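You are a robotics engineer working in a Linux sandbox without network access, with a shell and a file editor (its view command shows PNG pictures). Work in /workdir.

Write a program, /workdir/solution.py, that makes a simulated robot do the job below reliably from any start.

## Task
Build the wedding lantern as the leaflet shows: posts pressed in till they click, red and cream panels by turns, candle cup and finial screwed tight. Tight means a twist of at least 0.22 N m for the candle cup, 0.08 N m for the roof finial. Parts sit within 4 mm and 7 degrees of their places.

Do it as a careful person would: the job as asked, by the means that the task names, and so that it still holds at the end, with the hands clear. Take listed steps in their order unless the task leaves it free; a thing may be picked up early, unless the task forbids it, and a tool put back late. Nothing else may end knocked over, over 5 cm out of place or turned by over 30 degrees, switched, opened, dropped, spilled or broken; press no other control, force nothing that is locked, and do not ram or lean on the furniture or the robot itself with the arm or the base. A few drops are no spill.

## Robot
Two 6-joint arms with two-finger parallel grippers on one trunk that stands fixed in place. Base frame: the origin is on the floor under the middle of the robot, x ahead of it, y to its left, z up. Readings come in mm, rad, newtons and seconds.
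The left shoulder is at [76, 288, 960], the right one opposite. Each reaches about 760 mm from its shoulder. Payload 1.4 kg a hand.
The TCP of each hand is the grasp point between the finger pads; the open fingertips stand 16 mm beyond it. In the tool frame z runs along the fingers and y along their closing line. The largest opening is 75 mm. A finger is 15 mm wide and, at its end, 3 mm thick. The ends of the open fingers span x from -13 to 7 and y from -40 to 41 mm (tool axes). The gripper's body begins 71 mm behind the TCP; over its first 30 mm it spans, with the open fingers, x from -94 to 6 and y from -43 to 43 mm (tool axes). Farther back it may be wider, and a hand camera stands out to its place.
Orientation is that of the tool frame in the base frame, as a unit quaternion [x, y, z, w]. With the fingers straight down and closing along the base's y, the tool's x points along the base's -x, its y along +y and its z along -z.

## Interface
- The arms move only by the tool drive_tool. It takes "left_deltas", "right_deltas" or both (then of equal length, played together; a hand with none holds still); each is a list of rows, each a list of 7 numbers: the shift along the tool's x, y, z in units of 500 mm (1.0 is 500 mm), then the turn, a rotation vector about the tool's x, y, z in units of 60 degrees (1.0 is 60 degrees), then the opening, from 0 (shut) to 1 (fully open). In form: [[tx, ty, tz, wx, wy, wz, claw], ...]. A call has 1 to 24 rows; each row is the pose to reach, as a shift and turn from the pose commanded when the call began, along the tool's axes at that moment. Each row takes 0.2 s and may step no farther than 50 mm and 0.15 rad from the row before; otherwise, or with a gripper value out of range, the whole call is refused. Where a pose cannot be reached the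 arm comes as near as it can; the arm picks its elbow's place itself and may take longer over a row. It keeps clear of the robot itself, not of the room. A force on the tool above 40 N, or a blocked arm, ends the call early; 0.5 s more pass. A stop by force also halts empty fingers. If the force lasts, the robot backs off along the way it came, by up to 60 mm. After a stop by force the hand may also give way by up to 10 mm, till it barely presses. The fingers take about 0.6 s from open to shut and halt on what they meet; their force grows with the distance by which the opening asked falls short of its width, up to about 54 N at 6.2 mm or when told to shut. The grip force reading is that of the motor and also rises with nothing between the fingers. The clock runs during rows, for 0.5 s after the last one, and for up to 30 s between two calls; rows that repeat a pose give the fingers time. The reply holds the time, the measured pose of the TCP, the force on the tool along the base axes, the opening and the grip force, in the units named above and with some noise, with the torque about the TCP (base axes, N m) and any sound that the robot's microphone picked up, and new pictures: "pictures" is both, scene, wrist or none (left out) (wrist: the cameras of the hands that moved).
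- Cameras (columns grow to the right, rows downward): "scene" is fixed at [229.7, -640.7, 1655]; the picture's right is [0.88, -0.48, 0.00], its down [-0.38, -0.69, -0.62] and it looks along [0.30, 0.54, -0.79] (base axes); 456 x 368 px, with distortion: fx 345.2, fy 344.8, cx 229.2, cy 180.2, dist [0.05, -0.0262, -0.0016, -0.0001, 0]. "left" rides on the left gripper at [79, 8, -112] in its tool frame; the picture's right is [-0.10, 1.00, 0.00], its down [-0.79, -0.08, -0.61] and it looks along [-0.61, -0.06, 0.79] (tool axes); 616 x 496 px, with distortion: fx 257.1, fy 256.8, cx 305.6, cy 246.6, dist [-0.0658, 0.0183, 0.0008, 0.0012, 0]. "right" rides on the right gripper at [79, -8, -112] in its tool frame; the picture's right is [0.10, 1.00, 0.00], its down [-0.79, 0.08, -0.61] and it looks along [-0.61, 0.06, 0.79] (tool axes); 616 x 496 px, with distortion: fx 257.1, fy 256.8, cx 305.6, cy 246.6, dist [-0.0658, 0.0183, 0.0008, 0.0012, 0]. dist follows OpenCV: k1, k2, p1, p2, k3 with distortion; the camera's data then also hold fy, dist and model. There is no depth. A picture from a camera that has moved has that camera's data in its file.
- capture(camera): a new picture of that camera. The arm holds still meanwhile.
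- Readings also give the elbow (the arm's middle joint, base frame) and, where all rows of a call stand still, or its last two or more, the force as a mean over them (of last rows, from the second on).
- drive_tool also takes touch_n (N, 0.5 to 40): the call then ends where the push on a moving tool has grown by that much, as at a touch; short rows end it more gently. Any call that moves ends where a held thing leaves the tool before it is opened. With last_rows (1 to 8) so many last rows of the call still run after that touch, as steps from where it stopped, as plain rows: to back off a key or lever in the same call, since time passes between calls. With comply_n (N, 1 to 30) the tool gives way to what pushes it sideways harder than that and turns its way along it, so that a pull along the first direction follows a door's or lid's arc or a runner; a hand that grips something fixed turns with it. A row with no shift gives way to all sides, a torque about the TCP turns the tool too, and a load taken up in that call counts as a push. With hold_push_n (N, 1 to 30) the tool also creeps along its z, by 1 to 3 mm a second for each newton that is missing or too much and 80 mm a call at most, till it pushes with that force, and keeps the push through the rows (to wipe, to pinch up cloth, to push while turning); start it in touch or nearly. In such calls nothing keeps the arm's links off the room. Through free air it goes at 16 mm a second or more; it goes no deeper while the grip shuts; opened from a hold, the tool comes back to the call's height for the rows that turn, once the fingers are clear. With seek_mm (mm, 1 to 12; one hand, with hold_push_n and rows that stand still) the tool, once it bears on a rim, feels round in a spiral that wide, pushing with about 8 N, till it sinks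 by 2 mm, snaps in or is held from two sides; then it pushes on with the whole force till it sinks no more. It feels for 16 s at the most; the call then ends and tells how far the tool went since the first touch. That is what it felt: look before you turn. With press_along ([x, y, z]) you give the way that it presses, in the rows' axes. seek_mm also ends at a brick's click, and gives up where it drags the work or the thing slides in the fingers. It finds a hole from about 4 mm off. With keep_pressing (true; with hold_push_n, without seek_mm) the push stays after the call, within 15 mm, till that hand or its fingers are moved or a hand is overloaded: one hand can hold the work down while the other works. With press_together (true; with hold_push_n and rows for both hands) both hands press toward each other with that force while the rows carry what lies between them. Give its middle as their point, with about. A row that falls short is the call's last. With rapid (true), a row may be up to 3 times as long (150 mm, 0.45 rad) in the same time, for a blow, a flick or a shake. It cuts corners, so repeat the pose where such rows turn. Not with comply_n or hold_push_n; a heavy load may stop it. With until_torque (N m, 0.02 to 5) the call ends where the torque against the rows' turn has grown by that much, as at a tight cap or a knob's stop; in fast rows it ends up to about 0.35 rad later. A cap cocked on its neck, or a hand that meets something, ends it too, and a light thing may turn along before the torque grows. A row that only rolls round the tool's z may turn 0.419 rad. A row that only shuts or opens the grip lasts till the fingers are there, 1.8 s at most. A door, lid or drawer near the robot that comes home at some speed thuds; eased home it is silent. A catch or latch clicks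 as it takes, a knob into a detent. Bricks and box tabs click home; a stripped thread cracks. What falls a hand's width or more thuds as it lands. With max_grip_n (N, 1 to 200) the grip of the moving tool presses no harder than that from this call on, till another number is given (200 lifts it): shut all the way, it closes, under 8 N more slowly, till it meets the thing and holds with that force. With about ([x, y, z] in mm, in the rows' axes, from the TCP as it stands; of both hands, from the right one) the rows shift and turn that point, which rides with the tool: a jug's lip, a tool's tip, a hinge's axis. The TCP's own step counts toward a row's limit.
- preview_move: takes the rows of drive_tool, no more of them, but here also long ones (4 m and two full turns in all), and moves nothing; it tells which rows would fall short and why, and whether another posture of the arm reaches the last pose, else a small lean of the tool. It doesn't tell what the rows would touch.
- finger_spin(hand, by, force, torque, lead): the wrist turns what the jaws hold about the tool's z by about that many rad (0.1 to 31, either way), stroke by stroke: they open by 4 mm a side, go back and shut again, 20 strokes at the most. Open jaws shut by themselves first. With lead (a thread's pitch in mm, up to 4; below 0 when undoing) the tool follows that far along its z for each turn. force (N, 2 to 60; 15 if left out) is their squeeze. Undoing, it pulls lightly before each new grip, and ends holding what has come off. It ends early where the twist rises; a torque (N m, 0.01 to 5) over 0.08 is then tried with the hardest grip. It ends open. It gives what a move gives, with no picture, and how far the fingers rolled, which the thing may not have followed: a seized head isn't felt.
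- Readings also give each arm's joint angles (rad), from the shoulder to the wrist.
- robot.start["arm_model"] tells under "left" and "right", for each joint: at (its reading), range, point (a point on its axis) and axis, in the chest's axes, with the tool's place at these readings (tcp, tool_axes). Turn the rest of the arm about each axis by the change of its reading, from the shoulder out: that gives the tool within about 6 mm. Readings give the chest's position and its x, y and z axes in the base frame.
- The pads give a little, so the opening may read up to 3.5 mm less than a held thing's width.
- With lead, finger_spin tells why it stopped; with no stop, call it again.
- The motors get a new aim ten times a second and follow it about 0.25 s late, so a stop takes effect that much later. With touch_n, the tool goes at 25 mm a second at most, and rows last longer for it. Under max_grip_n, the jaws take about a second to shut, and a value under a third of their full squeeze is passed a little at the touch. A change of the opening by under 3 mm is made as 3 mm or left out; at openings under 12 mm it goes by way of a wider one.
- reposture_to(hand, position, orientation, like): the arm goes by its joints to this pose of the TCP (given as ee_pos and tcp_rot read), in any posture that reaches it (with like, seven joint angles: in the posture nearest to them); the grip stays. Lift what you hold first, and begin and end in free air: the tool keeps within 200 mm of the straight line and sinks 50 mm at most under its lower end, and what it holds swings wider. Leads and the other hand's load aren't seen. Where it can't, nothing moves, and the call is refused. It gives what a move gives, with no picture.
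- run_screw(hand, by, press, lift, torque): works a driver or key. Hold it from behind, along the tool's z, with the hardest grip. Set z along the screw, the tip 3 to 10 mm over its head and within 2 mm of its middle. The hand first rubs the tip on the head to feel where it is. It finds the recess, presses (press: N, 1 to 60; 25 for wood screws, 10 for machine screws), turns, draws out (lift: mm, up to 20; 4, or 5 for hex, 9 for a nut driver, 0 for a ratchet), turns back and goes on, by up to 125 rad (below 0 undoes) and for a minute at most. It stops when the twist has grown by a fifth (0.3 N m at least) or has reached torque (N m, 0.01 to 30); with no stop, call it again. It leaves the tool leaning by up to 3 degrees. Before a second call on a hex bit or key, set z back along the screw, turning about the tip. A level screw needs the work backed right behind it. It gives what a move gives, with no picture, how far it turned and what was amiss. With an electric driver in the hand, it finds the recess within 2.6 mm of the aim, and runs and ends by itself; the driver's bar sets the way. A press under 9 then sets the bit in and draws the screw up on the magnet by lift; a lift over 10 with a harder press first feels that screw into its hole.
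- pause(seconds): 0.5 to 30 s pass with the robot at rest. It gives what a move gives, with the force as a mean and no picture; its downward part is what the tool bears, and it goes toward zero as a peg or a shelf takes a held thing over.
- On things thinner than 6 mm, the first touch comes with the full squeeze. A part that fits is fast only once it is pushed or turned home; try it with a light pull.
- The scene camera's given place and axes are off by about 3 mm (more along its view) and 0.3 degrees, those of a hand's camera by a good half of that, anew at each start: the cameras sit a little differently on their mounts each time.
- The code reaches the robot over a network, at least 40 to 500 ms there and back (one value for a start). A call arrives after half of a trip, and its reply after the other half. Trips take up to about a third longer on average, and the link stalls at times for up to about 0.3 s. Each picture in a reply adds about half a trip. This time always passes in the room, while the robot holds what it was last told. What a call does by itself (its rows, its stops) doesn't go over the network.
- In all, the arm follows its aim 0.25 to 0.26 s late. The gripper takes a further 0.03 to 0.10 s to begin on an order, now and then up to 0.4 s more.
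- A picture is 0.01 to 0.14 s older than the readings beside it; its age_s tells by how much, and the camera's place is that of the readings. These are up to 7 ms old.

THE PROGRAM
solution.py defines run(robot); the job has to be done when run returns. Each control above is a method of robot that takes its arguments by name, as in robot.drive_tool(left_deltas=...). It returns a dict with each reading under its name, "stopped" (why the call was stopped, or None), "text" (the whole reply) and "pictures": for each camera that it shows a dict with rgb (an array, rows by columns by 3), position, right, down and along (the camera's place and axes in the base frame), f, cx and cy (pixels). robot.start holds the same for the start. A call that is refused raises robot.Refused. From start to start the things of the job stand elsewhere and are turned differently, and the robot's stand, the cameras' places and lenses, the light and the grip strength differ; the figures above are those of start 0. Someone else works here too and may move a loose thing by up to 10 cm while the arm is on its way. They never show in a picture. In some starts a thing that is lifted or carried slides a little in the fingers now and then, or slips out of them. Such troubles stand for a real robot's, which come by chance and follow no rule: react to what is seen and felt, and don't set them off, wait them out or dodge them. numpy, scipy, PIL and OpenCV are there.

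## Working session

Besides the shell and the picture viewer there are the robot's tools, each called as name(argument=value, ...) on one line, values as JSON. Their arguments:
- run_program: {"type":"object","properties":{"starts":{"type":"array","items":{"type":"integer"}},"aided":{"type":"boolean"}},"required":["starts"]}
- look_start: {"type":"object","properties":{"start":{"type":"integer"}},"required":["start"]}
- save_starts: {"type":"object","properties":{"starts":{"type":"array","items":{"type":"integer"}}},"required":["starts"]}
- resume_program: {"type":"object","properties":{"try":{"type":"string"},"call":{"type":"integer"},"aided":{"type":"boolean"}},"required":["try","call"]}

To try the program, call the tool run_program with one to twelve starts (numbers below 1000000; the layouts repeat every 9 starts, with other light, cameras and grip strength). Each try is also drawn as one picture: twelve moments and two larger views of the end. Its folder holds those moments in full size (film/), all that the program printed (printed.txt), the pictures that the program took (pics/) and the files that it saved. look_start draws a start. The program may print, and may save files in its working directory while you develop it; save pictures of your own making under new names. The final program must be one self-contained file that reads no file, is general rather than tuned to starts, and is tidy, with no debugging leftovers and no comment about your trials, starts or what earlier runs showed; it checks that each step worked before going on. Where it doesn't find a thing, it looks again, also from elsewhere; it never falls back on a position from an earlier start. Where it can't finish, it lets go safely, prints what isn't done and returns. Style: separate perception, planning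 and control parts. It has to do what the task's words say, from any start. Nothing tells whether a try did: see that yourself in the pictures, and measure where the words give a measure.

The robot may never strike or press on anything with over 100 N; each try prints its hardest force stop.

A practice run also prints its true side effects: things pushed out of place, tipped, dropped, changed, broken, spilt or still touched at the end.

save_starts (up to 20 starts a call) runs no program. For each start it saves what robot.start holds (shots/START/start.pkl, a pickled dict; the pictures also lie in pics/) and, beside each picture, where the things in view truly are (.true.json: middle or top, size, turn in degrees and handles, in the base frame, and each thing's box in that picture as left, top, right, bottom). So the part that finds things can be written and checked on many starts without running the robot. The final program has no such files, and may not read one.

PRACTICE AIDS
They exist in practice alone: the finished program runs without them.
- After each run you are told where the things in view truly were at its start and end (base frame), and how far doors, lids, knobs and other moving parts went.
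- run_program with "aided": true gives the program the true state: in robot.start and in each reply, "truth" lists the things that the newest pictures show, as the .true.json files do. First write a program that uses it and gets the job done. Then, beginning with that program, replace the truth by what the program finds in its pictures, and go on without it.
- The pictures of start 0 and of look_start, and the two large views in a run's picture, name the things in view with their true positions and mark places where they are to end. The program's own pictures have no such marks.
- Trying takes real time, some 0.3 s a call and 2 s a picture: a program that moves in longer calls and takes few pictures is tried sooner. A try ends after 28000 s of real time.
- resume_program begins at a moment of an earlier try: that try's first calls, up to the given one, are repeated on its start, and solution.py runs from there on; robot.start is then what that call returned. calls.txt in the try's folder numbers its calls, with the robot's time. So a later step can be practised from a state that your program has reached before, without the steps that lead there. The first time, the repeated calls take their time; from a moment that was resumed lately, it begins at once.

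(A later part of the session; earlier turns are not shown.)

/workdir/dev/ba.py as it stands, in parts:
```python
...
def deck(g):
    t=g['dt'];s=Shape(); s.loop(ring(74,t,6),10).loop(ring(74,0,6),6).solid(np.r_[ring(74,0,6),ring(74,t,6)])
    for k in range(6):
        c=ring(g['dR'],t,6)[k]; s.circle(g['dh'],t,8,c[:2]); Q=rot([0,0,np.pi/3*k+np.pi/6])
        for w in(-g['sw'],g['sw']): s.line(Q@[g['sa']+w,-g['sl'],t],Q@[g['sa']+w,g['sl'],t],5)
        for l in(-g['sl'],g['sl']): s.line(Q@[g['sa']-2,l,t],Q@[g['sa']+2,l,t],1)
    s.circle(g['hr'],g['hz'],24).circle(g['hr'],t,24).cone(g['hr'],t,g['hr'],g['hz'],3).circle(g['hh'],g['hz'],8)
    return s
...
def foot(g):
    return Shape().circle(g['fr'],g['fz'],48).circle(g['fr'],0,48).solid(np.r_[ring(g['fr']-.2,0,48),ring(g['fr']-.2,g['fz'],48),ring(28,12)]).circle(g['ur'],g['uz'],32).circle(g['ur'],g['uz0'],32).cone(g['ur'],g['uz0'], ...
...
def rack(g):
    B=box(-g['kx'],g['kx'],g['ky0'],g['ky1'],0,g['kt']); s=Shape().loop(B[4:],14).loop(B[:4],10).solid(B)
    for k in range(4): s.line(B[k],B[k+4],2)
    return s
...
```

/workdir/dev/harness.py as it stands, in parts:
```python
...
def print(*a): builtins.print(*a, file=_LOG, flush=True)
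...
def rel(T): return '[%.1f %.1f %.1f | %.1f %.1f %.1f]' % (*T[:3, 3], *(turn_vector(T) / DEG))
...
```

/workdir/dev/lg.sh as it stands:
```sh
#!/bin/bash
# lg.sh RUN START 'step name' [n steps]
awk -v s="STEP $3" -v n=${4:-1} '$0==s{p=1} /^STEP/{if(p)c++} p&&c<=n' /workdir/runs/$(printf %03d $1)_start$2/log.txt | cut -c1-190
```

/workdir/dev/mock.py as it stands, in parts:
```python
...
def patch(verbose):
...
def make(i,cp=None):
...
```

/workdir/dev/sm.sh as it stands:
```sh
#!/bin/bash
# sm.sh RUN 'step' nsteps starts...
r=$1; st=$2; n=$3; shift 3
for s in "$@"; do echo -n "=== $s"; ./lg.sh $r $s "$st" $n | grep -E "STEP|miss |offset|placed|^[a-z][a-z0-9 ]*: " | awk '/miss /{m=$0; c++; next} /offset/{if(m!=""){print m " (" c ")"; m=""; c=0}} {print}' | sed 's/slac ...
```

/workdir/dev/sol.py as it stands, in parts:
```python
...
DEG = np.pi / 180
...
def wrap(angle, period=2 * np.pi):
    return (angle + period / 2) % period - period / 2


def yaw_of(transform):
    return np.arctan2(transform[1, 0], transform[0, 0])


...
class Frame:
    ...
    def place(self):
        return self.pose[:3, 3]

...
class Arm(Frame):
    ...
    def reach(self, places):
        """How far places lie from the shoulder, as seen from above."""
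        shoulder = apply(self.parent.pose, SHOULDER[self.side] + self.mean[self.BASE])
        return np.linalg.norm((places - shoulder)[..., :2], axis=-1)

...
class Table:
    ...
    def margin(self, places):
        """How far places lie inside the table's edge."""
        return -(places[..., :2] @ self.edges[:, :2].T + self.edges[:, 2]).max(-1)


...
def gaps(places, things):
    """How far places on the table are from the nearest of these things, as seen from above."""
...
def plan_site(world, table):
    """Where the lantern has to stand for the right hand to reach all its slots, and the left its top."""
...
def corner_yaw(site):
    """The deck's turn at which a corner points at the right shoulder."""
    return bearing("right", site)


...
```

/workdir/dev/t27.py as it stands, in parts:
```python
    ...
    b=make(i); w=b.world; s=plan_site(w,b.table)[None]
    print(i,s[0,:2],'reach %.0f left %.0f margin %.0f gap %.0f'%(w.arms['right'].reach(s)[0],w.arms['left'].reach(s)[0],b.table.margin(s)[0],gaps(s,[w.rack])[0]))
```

View /workdir/view/a.png

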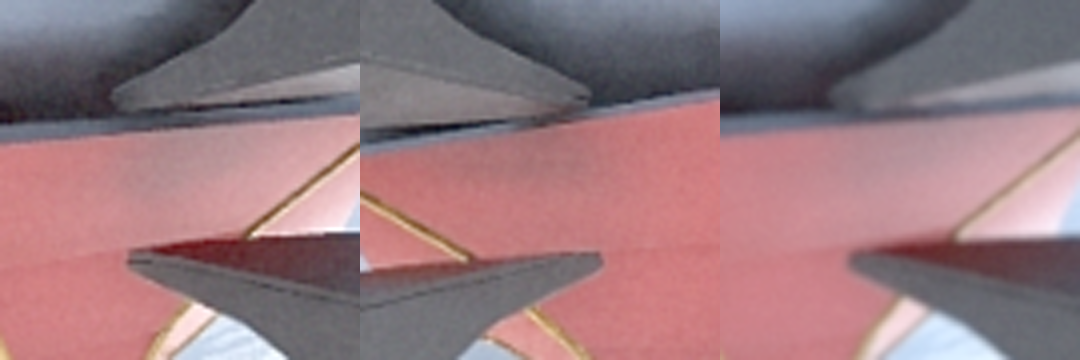

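```bash
cd /workdir/dev; export OMP_NUM_THREADS=1; ./sm.sh 28 'the deck' 1 50 | cut -c1-200; ./lg.sh 28 50 'the candle cup' | grep -B4 -A7 "the arm fell short" | cut -c1-130; ./lg.sh 28 50 'the candle cup' | grep stroke; cat > t30.py <<'EOF'
from mock import *
import mock; mock.restore=restore
patch(False)
for cp in sys.argv[2:]:
    b=make(0,sys.argv[1]+'/cp_s'+cp); w=b.world; s=plan_site(w,b.table)
    print(cp,'foot',w.foot.place[:2],'reach %.0f'%w.arms['right'].reach(w.foot.place),'site',s[:2],'reach %.0f left %.0f margin %.0f gap %.0f'%(w.arms['right'].reach(s),w.arms['left'].reach(s),b.table.margin(s),gaps(s[None],[w.rack])[0]),'yaw off %.1f'%(wrap(corner_yaw(w.deck.place)-yaw_of(w.deck.pose),np.pi/3)/DEG),'rack',rel(w.rack.pose))
print({k:a.mean[:6]/DEG for k,a in w.arms.items()}); P=b.table.places; print(P[ConvexHull(P[:,:2]).vertices,:2].astype(int).tolist())
EOF
python3 t30.py 028_start50 0 3 4 5 15; python3 t30.py 028_start41 3 4
```

```text
=== 50
 the deck miss 0.99 [-1.9 0.3 -3.0 | -0.5 0.3 -60.2] (3) [5.6 1.1 39.0 | 0.0 -0.9 -60.0] [-0.4 -1.2  1.6] [8.2 0.9 38.9 | 0.1 -1.3 -60.1] [ 0.9 -0.2  3.9] [8.4 3.0 41.4 | -0.2 -0.5 -60.5] [-0.3 -0.6  
     !the deck doesn't go in miss 0.78 [-1.5 0.1 -1.5 | 0.2 0.5 -59.9] (4) [2.2 -0.1 40.3 | 0.7 -0.1 -59.8] [1.2 0.  0. ] [4.5 1.3 41.4 | 0.9 -0.7 -60.4] [-3.9 -0.5  2.2] 
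     !the deck doesn't go in miss 0.98 [-1.7 0.1 -0.6 | -0.1 0.4 -59.9] (3) [2.8 0.0 40.4 | 0.2 -0.6 -60.0] [ 0.8 -0.4  2.1] [5.3 -0.2 40.3 | 0.5 -1.2 -60.0] [-1.1 -0.7  3.9] 
     !the deck doesn't go in miss 0.62 [-0.8 0.4 -1.6 | 0.5 0.4 -59.8] (4) [2.3 -0.5 40.1 | 1.0 -0.3 -59.8] [-0.3 -0.4  0.1] [5.6 -1.0 40.5 | 1.4 -1.2 -59.8] [0.7 0.9 3.4] 
     !the deck doesn't go in miss 0.88 [-1.5 -0.3 -2.0 | -0.3 0.3 -60.0] (4) [3.1 -0.5 40.5 | 0.4 -0.8 -59.9] [0.6 0.8 3.6] [1.2 -2.2 34.8 | -0.0 -0.9 -60.2] [ 1.9  0.1 -0.4] [2.2 -1.3 2.7 | -0.2 -0.7

   height 0.02 [606.6 -171.8 769.3 | 0.0 0.1 -40.8]
   width 38.7 #293
      twist 0.46 [0.18, -0.16, 0.49] [-6.7 -2.2  0.4]
   #295 drive_tool None ["right hand out of reach, approached as far as the arm can: row 1 (row 1: the arm can't take that pose fr
the candle cup: the arm fell short
   stroke right 50 35
  look #298 right candle cup False n98 a0.43 d[-0.8  0.5 -1.1] seen 1 missed ['candle cup', 'deck'] 0.2s
the candle cup: the foot isn't where it was
  look #299 right seen 1 missed [] 0.1s
   confirmed foot None [598.0 -163.1 739.9 | -0.6 -0.0 -19.5]
   stroke right 55 40
  look #301 right candle cup True n100 a0.82 d[-0.5  1.2  0.3] seen 3 missed [] 0.2s
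   stroke right 55 40
   stroke right 50 35
   stroke right 55 40
0 foot [ 604.33 -175.98] reach 559 site [ 510. -140.] reach 480 left 623 margin 66 gap 107 yaw off 23.9 rack [442.4 -393.8 740.0 | -0.1 -0.0 -101.2]
3 foot [ 598.7  -163.42] reach 557 site [ 510. -135.] reach 482 left 617 margin 67 gap 106 yaw off 14.3 rack [443.2 -388.2 740.0 | -0.0 0.1 -101.3]
4 foot [ 516.55 -126.82] reach 492 site [ 510. -140.] reach 481 left 623 margin 66 gap 102 yaw off 12.9 rack [441.0 -387.8 739.8 | -0.0 0.1 -101.3]
5 foot [ 516.64 -127.02] reach 492 site [ 510. -140.] reach 481 left 623 margin 66 gap 102 yaw off 12.8 rack [441.0 -387.9 739.7 | -0.0 0.1 -101.3]
15 foot [ 514.75 -127.36] reach 491 site [ 510. -140.] reach 482 left 620 margin 66 gap 103 yaw off 12.9 rack [439.6 -388.6 739.4 | -0.0 0.1 -101.5]
{'left': array([ 0.29, -0.86,  0.49, -0.56, -0.31, -2.41]), 'right': array([0.31, 0.48, 0.1 , 0.23, 2.76, 1.53])}
[[460, 0], [460, -100], [490, -430], [495, -480], [500, -520], [515, -525], [625, -535], [805, -550], [865, -550], [870, -545], [880, -530], [905, -480], [910, -435], [920, -330], [955, 40], [970, 200], [970, 390], [965, 395], [950, 400], [830, 430], [705, 460], [640, 475], [575, 475], [565, 445], [530, 305], [495, 155], [465, 25]]
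3 foot [ 606.24 -149.6 ] reach 564 site [ 490. -105.] reach 470 left 592 margin 77 gap 113 yaw off -8.6 rack [441.3 -368.5 740.1 | -0.0 0.1 -100.8]
4 foot [488.88 -99.82] reach 472 site [ 490. -105.] reach 471 left 594 margin 77 gap 113 yaw off 3.4 rack [440.1 -368.8 740.1 | -0.0 0.1 -100.8]
{'left': array([ 0.73, -0.12,  0.71, -1.74,  0.1 , -2.16]), 'right': array([0.65, 0.27, 0.19, 0.2 , 2.46, 1.2 ])}
[[970, -525], [970, 385], [670, 460], [625, 470], [570, 470], [565, 460], [560, 440], [480, 100], [370, -370], [340, -500], [335, -525], [335, -535], [340, -540], [460, -550], [590, -560], [870, -580], [945, -580]]
```

```bash
cd /workdir; wc src/*; cat src/g_job.py
```

```text
   186    854   6665 src/a_geometry.py
   249   1515  12746 src/b_shapes.py
   334   1607  15140 src/c_belief.py
   477   2944  24900 src/d_vision.py
   417   2799  21357 src/e_planning.py
   180   1016   9377 src/f_control.py
   447   2361  23038 src/g_job.py
  2290  13096 113223 total
# ======================================================================================
# The job
# ======================================================================================

class Builder:
    """Carries out the leaflet's steps, each of which is checked and, if need be, tried again."""

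    ATTEMPTS = 16

    def __init__(self, robot):
        self.robot, self.world = robot, World(robot.start)
        self.hands = {side: Hand(robot, self.world, side) for side in SIDES}
        self.failures = 0                   # of the present step
        self.refusals = collections.Counter()   # how often each part hasn't gone in
        self.handlings = {}                 # how each part has been taken
        self.misholds = collections.Counter()   # how often each part has lain so in the fingers that it fell short
        self.watcher = None                 # the idle hand, while its camera watches the other one
        self.table = Table(View(self.world, "scene", robot.start["pictures"]["scene"]))

    def steps(self):
        world, step = self.world, functools.partial
        cup, finial = (world.cup, CUP, world.deck, level(z=HUB_TOP)), (world.finial, FINIAL, world.roof, level(z=ROOF_HUB_TOP))
        return [("finding the parts", self.survey),
                ("the deck", self.put_deck),
                ("the candle cup", step(self.screw_on, *cup)),
                ("the candle", step(self.install, world.candle, CANDLE, world.cup, level(z=CUP_FLOOR))),
                ("bringing the lantern within reach", self.draw_near),
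                ("checking that the candle cup is tight", step(self.screw_on, *cup)),
                *[(post.name, step(self.put_post, post)) for post in world.posts],
                *[(panel.name, step(self.put_panel, index)) for index, panel in enumerate(world.panels)],
                ("the crown", step(self.install, world.crown, CROWN, world.deck, level(z=CROWN_SEAT))),
                ("the roof", self.put_roof),
                ("the finial", step(self.screw_on, *finial))]

    def build(self):
        steps = self.steps()
        while steps and self.attempt(*steps[0]):
            steps.pop(0)
        self.let_go()
        print("Not done: " + ", ".join(name for name, _ in steps) if steps else "The lantern is built.")

    def attempt(self, name, action):
        for self.failures in range(self.ATTEMPTS):
            try:
                self.take_stock()
                action()
                return True
            except (Stuck, self.robot.Refused) as trouble:
                print(f"{name}: {trouble}")
        return False

    def take_stock(self):
        """Notes what has left the fingers, and lets go of what they hold badly or were only turning or sliding."""
        for hand in self.hands.values():
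            if hand.opening == 0:
                width = hand.set_opening(0, hand.squeeze)
                if hand.load() and width < 1.5:
                    self.world.lose(hand.load())
                if not hand.load():
                    hand.set_opening(width + 16)
                if self.misholds[hand.load()] % 3 == 2:
                    self.put_back(hand.load())

    def let_go(self):
        """Puts down what the hands still hold, and takes them away."""
        for hand in self.hands.values():
            self.attempt(f"emptying the {hand.side} hand", lambda: hand.load() and self.put_back(hand.load()))
        for hand in self.hands.values():
            self.attempt(f"taking the {hand.side} hand away", lambda: hand.travel(rest_pose(hand.side)))

    def put_back(self, thing):
        """Puts a held thing into a free seat of the rack if it came from there, or else on the table."""
        how, rack = self.handlings[thing], self.world.rack
        self.make_way(self.hands[thing.parent.side])
        for other, used in self.handlings.items():
            if used is how and rack in other.haunts and other.parent is not rack:
                home = other.haunts[rack]
                back = dataclasses.replace(how, depth=RACK_TOP - home[2, 3], outside=0, rest=2)
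                if can_bring(self.world, thing, back, rack.pose @ home):
                    return self.install(thing, back, rack, home)
        spots = list(plan_spots(self.world, self.table, thing, self.world.foot.place, thing.parent))
        leans = np.outer((0, 8, -8, 15, -15), turn(Z * bearing(thing.parent.side, thing.place)) @ Y * DEG)
        self.set_aside(thing, how, (spot @ pose(turn(lean)) for lean in leans for spot in spots))

    # Finding things

    def outlooks(self, near=None):
        """Views of the table from one place after another, those nearest to a place first."""
        stands = list(OUTLOOKS)
        if near is not None:
            stands.sort(key=lambda stand: math.dist(stand[1][:3, 3], near))
        for side, tool in stands:
            hand = self.hands[side]
            self.make_way(hand)
            hand.travel(tool)
            yield hand.view()

    def survey(self):
        """Finds the large things in the scene picture, and each small one in two views of the hands."""
        world = self.world
        view = View(world, "scene", self.robot.start["pictures"]["scene"])
        sightings = {thing: 2 * (thing.shape.radius > 50 and (thing.found or detect(view, thing))) for thing in world.loose}
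        for count, view in enumerate(self.outlooks(), 1):
            seen = observe(view, world.loose)
            for thing in world.loose:
                if seen.get(thing) is False:
                    world.mark(thing, False)
                    sightings[thing] = 0
                sightings[thing] += bool(seen.get(thing) if thing.found else detect(view, thing))
            if count >= 3 and min(sightings.values()) >= 2:
                return
        if not all(thing.found for thing in world.loose):
            raise Stuck("not found: " + ", ".join(thing.name for thing in world.loose if not thing.found))

    def find(self, *things):
        """Searches for those of these things that aren't where they were, first from where the hands are."""
        for thing in things:
            if not thing.found:
                self.search(thing.root)

    def search(self, thing):
        last, stands_alone = thing.place, self.world.load_of(thing) == [thing] and thing in self.world.loose
        hands = sorted(self.hands.values(), key=lambda hand: math.dist(hand.arm.place, last))
        for view in itertools.chain([hands[0].view()], self.outlooks(last)):
            observe(view)
            if stands_alone and (detect(view, thing, last, (160, 160)) or detect(view, thing)) or recognise(view, thing):
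                return
        raise Stuck(f"the {thing.name} isn't found")

    def give_up(self, thing):
        self.world.lose(thing)
        raise Stuck(f"the {thing.name} isn't where it was")

    def check(self, hand, thing):
        """Makes sure that a thing, and what it stands on, is still there."""
        seen = hand.look(thing)
        if seen.get(thing) is False:
            self.give_up(thing if any(map(seen.get, self.world.load_of(thing.root))) else thing.root)

    # Moving things

    def other(self, hand):
        return self.hands[SIDES[hand.side == "left"]]

    def views(self, hand):
        return [eye.view() for eye in (hand, self.watcher) if eye]

    def look(self, hand, *first):
        """The things that new pictures show where they are believed to be."""
        return {thing for view in self.views(hand) for thing, seen in observe(view, first).items() if seen}

    def make_way(self, hand):
        other, self.watcher = self.other(hand), None
        if math.dist(other.arm.place, rest_pose(other.side)[:3, 3]) > 40:
            other.travel(rest_pose(other.side))

    def reach_for(self, hand, thing, grip, how):
        """Brings the open fingers round a thing."""
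        self.make_way(hand)
        away = how.retreat(thing.pose @ grip)
        hand.travel(shifted(thing.pose @ grip, away), opening=how.opening)
        thing.root.loosen(spread(0, 0.5 * bool(thing.root.shape.period), 1.0, 0))
        self.check(hand, thing)
        hand.learn_lag()
        if how.sideways:
            hand.settle(shifted(thing.pose @ grip, away * [0.7, 0.7, 0]))
        hand.slide(shifted(thing.pose @ grip, away / 9), 8)
        hand.look(thing)
        hand.learn_lag()
        hand.settle(thing.pose @ grip)

    def pick(self, thing, how, goal, sides=SIDES):
        """Takes a thing in a grip that suits its goal, unless a hand has it, and tells which hand."""
        if thing.is_held:
            return self.hands[thing.parent.side]
        self.find(thing)
        side, grip = plan_transfer(self.world, thing, how, goal, sides)
        if side is None:
            if thing.parent is None:
                self.pass_on(thing, how, goal)
            raise Stuck(f"no grip takes the {thing.name} straight to its place")
        hand = self.hands[side]
        self.reach_for(hand, thing, grip, how)
        width = hand.set_opening(0, how.squeeze)
        if not -4.5 < width - how.width < 3:
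            hand.set_opening(how.opening)
            hand.slide(shifted(hand.arm.pose, Z * RISE), 8)
            raise Stuck(f"the fingers missed the {thing.name}")
        take_hold(hand.arm, thing, grip, how.rolls)
        self.handlings[thing], self.misholds[thing] = how, 0
        hand.slide(shifted(hand.arm.pose, Z * how.lift), 6)
        return hand

    def tool_over(self, thing, how, seat):
        """The best tool pose for holding a thing well over its seat."""
        tool = plan_putting(self.world, thing, how, seat)
        if tool is None:
            self.misholds[thing] += 1
            raise Stuck(f"the place of the {thing.name} is out of reach")
        return shifted(tool, how.approach(seat))

    def carry(self, hand, thing, how, seat):
        """Brings the held thing over its seat, and sees on the way how it now lies in the fingers."""
        tool = self.tool_over(thing, how, seat)
        if thing.shape.thin.any():
            end = thing.shape.cloud[thing.shape.cloud[:, 2] < 15]
            margins = np.vstack([apply(thing.mean, end[::4] + aside) for aside in ring(8, 0, 4)])
            tool = Room(self.world, hand.side).plain_view(tool, margins)
        hand.travel(tool, 22)
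        if (how.watched or self.failures) and not self.watcher:
            stand = plan_watch(self.world, self.other(hand).side, thing, nearest_seat(thing, seat))
            if stand is not None:
                self.other(hand).travel(stand)
                self.watcher = self.other(hand)
        views = self.views(hand)
        for view in views:
            observe(view, skipped=[thing])
        if not follow_slip(views, thing):
            raise Stuck(f"the {thing.name} doesn't show in the fingers")
        tool = self.tool_over(thing, how, seat)
        if math.dist(tool[:3, 3], hand.arm.place) > 8:
            hand.travel(tool, 15)

    def line_up(self, hand, thing, base, target, slack):
        """Holds a thing at a pose in the base's frame, by picture after picture."""
        for count in range(10):
            allow_for_slip(thing, 0.05 if thing.shape.thin.any() else 0.5)
            if self.look(hand, base, thing).isdisjoint(self.world.load_of(base.root)):
                self.give_up(base.root)
            hand.learn_lag()
            tool, tip = tool_for(thing, base.pose @ target), thing.mean[:3, 3]
            if hand.miss(hand.leant(tool, tip), tip) < slack * max(1, count / 4):
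                return
            hand.settle(tool, tip)
        raise Stuck(f"the {thing.name} doesn't line up")

    def offset_in_contact(self, hand, thing, base, seat):
        """The pose of a held thing against its seat while it may bear on something."""
        with self.world.belief.on_trial():
            hand.arm.allow_for_contact()
            allow_for_slip(thing, 1.5)
            self.look(hand, base, thing)
            offset = inverse(base.pose @ seat) @ thing.pose
        return offset

    def lower(self, hand, thing, how, base, seat):
        """Lets a lined-up thing down stage by stage, and tells its pose against the seat."""
        height = how.depth - 6
        while True:
            hand.slide(hand.leant(tool_for(thing, base.pose @ seat @ level(z=height)), thing.mean[:3, 3]), 2.5)
            offset = self.offset_in_contact(hand, thing, base, seat)
            if offset[2, 3] <= how.rest and height <= how.rest - 3.5:
                return offset
            if offset[2, 3] - height > 8 or hand.force()[2] > 8.5:
                self.refusals[thing] += 1
                raise Stuck(f"the {thing.name} doesn't go in")
            height = min(how.rest - 4.5, height - 3) if offset[2, 3] < how.depth - 3 else height - 4

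    def insert(self, hand, thing, how, base, seat):
        """Lets a held thing into its seat, and tells its pose against the seat."""
        forward = (base.pose @ seat)[:3, :3].T @ np.cross(hand.arm.pose[:3, 1], Z)
        aim = seat @ level(*(forward * how.ahead + SEARCH[self.refusals[thing] % len(SEARCH)]))
        hover = aim @ level(z=how.depth + 4)
        approach = [hover @ level(how.outside * share, 0, 2) for share in (1, 0.5) if how.outside]
        try:
            for count, target in enumerate(approach + [hover]):
                if count:
                    hand.settle(tool_for(thing, base.pose @ target), thing.mean[:3, 3])
                self.line_up(hand, thing, base, target, how.slack if target is hover else 1.5)
            return self.lower(hand, thing, how, base, aim)
        except Stuck:
            hand.trim = np.eye(4)
            hand.slide(shifted(hand.arm.pose, Z * max((base.pose @ hover)[2, 3] + 4 - thing.place[2], 0)), 3)
            hand.slide(shifted(hand.arm.pose, (base.pose @ seat)[:3, 0] * how.outside), 4)
            raise

    def bring(self, thing, how, base, seat, sides=SIDES):
        """Takes a thing into its seat; tells the hand that still holds it, and its pose against the seat."""
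        self.find(base)
        hand = self.pick(thing, how, base.pose @ seat, sides)
        self.carry(hand, thing, how, base.pose @ seat)
        hand.said, thing.haunts[base] = "", seat
        return hand, self.insert(hand, thing, how, base, seat)

    def release(self, hand, thing, how, base, where):
        """Lets go of a thing in its seat, and sees that it stays there."""
        thing.put(base, where, how.play)
        base.root.loosen(spread(0, 0.2, 0.3, 0))
        hand.set_opening(how.opening)
        hand.slide(shifted(hand.arm.pose, Z * RISE), 8)
        views = self.views(hand)
        for view in views:
            observe(view, [base], skipped=[thing])
        if thing in self.world.panels and follow_lean(views, thing) > PANEL_PROUD:
            thing.loosen(spread(1, 2, 2, 1))
            raise Stuck(f"the {thing.name} stands proud")
        if [track(view, [thing])[thing] for view in views].count(False) == len(views) and "snap" not in hand.said:
            self.give_up(thing)

    def install(self, thing, how, base, seat, sides=SIDES):
        self.find(base, thing)
        if not sits(thing, base, seat):
            hand, offset = self.bring(thing, how, base, seat, sides)
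            self.release(hand, thing, how, base, seat @ level(yaw=nearest_alike(thing.shape, yaw_of(offset), how.keyed)))

    def pass_on(self, thing, how, goal):
        """Puts a thing where a hand can take it to its goal."""
        arm = min(self.world.arms.values(), key=lambda arm: arm.reach(goal[:3, 3]))
        spots = plan_spots(self.world, self.table, thing, self.world.foot.place, arm)
        self.set_aside(thing, how, (spot for spot in spots if plan_transfer(self.world, thing, how, goal, start=spot)[0]))

    def set_aside(self, thing, how, spots):
        """Puts a thing down on the first of these spots that a hand can take it to."""
        spot = next((spot for spot in spots if can_bring(self.world, thing, how, spot)), None)
        if spot is None:
            raise Stuck(f"there is no free spot for the {thing.name}")
        hand = self.pick(thing, how, spot)
        self.carry(hand, thing, how, spot)
        hand.settle(tool_for(thing, spot @ level(z=6)), thing.mean[:3, 3])
        hand.slide(tool_for(thing, spot @ level(z=-3)), 3)
        thing.put(None, level(*thing.place[:2], TABLE_Z, yaw_of(thing.pose)), spread(0.1, 2, 2, 0.2))
        hand.set_opening(how.opening)
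        hand.slide(shifted(hand.arm.pose, Z * RISE), 8)
        hand.look(thing)

    # The leaflet's steps

    def put_deck(self):
        world = self.world
        yaw = corner_yaw(plan_site(world, self.table)) - yaw_of(world.foot.pose)
        self.install(world.deck, DECK, world.foot, level(z=FOOT_TOP, yaw=yaw))

    def draw_near(self):
        """Slides the lantern by its cup to where the arms reach all of it."""
        world = self.world
        self.find(*world.loose)
        site = plan_site(world, self.table)
        for _ in range(3):
            if math.dist(site, world.foot.place) < 8 and abs(wrap(corner_yaw(site) - yaw_of(world.deck.pose), np.pi / 3)) < 7 * DEG:
                break
            for thing, how in ((world.finial, FINIAL), (world.roof, ROOF), (world.crown, CROWN)):
                if thing.is_held or in_the_way(thing, world.foot.place, site):
                    self.set_aside(thing, how, plan_spots(world, self.table, thing, site, world.arms["left"]))
            yaw = yaw_of(world.deck.pose)
            move = level(*site, yaw + wrap(corner_yaw(site) - yaw, np.pi / 3)) @ inverse(level(*world.foot.place, yaw))
            self.drag(world.cup, CUP, move)

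    def drag(self, handle, how, move):
        """Slides a thing over the table by one of its parts."""
        side, grip = plan_transfer(self.world, handle, how, move @ handle.pose)
        if side is None:
            raise Stuck(f"no grip reaches the {handle.name}")
        hand, thing = self.hands[side], handle.root
        self.reach_for(hand, handle, grip, how)
        hand.set_opening(0, how.squeeze)
        in_hand = inverse(hand.arm.pose) @ thing.pose
        try:
            hand.haul(move @ hand.arm.pose, 6.0 * (thing is self.world.foot))
        finally:
            end = hand.arm.pose @ in_hand
            thing.put(None, level(*end[:2, 3], TABLE_Z, yaw_of(end)), spread(0.1, 3, 5, 0.3))
            hand.set_opening(how.opening)
        hand.slide(shifted(hand.arm.pose, how.retreat(hand.arm.pose)), 8)
        hand.look(*self.world.load_of(thing))

    def put_roof(self):
        roof, arm = self.world.roof, self.world.arms["left"]
        self.find(roof)
        if roof.parent is None and arm.reach(roof.place) > 700:
            self.drag(roof, EAVES, level(*turn(Z * bearing("left", roof.place)) @ X * (675 - arm.reach(roof.place))))
        self.install(roof, ROOF, self.world.crown, level(z=ROOF_SEAT))

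    def put_post(self, post):
        """Presses a post into the farthest free hole within reach till it clicks."""
        deck = self.world.deck
        self.find(deck, post)
        taken = [other.place for other in self.world.posts if other.parent is deck and other is not post]
        holes = [hole for hole in map(hole_pose, range(6)) if all(math.dist((deck.pose @ hole)[:3, 3], place) > 20 for place in taken)]
        holes.sort(key=lambda hole: -self.world.arms["right"].reach((deck.pose @ hole)[:3, 3]))
        hole = next((hole for hole in holes if can_bring(self.world, post, POST, deck.pose @ hole, ["right"])), holes[0])
        hand, _ = self.bring(post, POST, deck, hole, ["right"])
        for force in (8, 15, 21, 25, 28):
            if "snap" not in hand.said:
                hand.press(hand.leant(tool_for(post, deck.pose @ hole), post.mean[:3, 3]), force, post.place)
        if "snap" not in hand.said:
            hand.slide(tool_for(post, deck.pose @ hole @ level(z=POST.depth + 8)), 3)
            raise Stuck(f"the {post.name} doesn't click")
        self.release(hand, post, POST, deck, hole)

    def put_panel(self, index):
        """Fills a slot with the first panel of its colour that the hand can take there."""
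        deck, panels = self.world.deck, self.world.panels
        slot = plan_slots(deck)[index]
        for other in range(index, index // 3 * 3 + 3) if panels[index].parent is self.world.rack else ():
            if can_bring(self.world, panels[other], PANEL, deck.pose @ slot, ["right"]):
                panels[index], panels[other] = panels[other], panels[index]
                break
        self.install(panels[index], PANEL, deck, slot, ["right"])

    def screw_on(self, thing, how, base, seat):
        """Sets a part on its thread, unless it is there, and turns it stroke by stroke till it is tight."""
        self.find(base, thing)
        if thing.parent is not base:
            hand, offset = self.bring(thing, how, base, seat)
            axis = (base.pose @ seat)[:3, 3]
            with contextlib.suppress(Stuck):
                hand.sweep([level(*axis, -angle) @ level(*-axis) @ shifted(hand.arm.pose, -Z) for angle in np.arange(5, 35, 5) * DEG])
            self.release(hand, thing, how, base, seat @ level(z=offset[2, 3]))
        side, first, last, pitch = plan_stroke(self.world, thing, how)
        hand, middle = self.hands[side], (first + last) / 2

        def grips(start, end, step=7.9 * DEG, sunk=0.0):
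            headings = np.linspace(start, end, int(np.ceil(abs(end - start) / step)) + 1)
            return [grip_pose(thing.place + Z * (how.height - sunk), heading, pitch) for heading in headings]

        self.reach_for(hand, thing, inverse(thing.pose) @ grips(middle, middle)[0], how)
        hand.sweep(grips(middle, first))
        heights, tight = [], False
        while not tight:
            heights.append((inverse(seat) @ thing.mean)[2, 3])
            if len(heights) > 9 and heights[-9] - heights[-1] < 0.5:
                thing.attach(None)
                raise Stuck(f"the thread of the {thing.name} doesn't catch")
            if heights[-1] > how.loose:
                for _ in range(1 + (heights[-1] > how.loose + 1)):
                    hand.stroke(grips(first, last, sunk=1.0)[1:])
            else:
                hand.set_opening(0)
                tight = hand.wind(grips(first, last, 5 * DEG, 1.0)[1:], how.torque)
                hand.set_opening(how.opening)
                hand.sweep(grips(last, first) * (not tight))
            if not tight:
                thing.loosen(spread(0.1, 0, 0.1, 0.4))
                base.root.loosen(spread(0, 2, 2.5, 0))
                hand.look(base, thing)
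                hand.learn_lag()
                hand.settle(grips(first, first)[0])
        thing.put(base, seat, spread(0.2, 0, 0.2, 0.2))
        base.root.loosen(spread(0, 4, 3, 0))
        hand.slide(grips(middle, middle)[0], 30)
        hand.slide(shifted(hand.arm.pose, Z * RISE), 8)
        if hand.look(base, thing).get(base) is False:
            self.world.lose(base.root)


def run(robot):
    Builder(robot).build()
```

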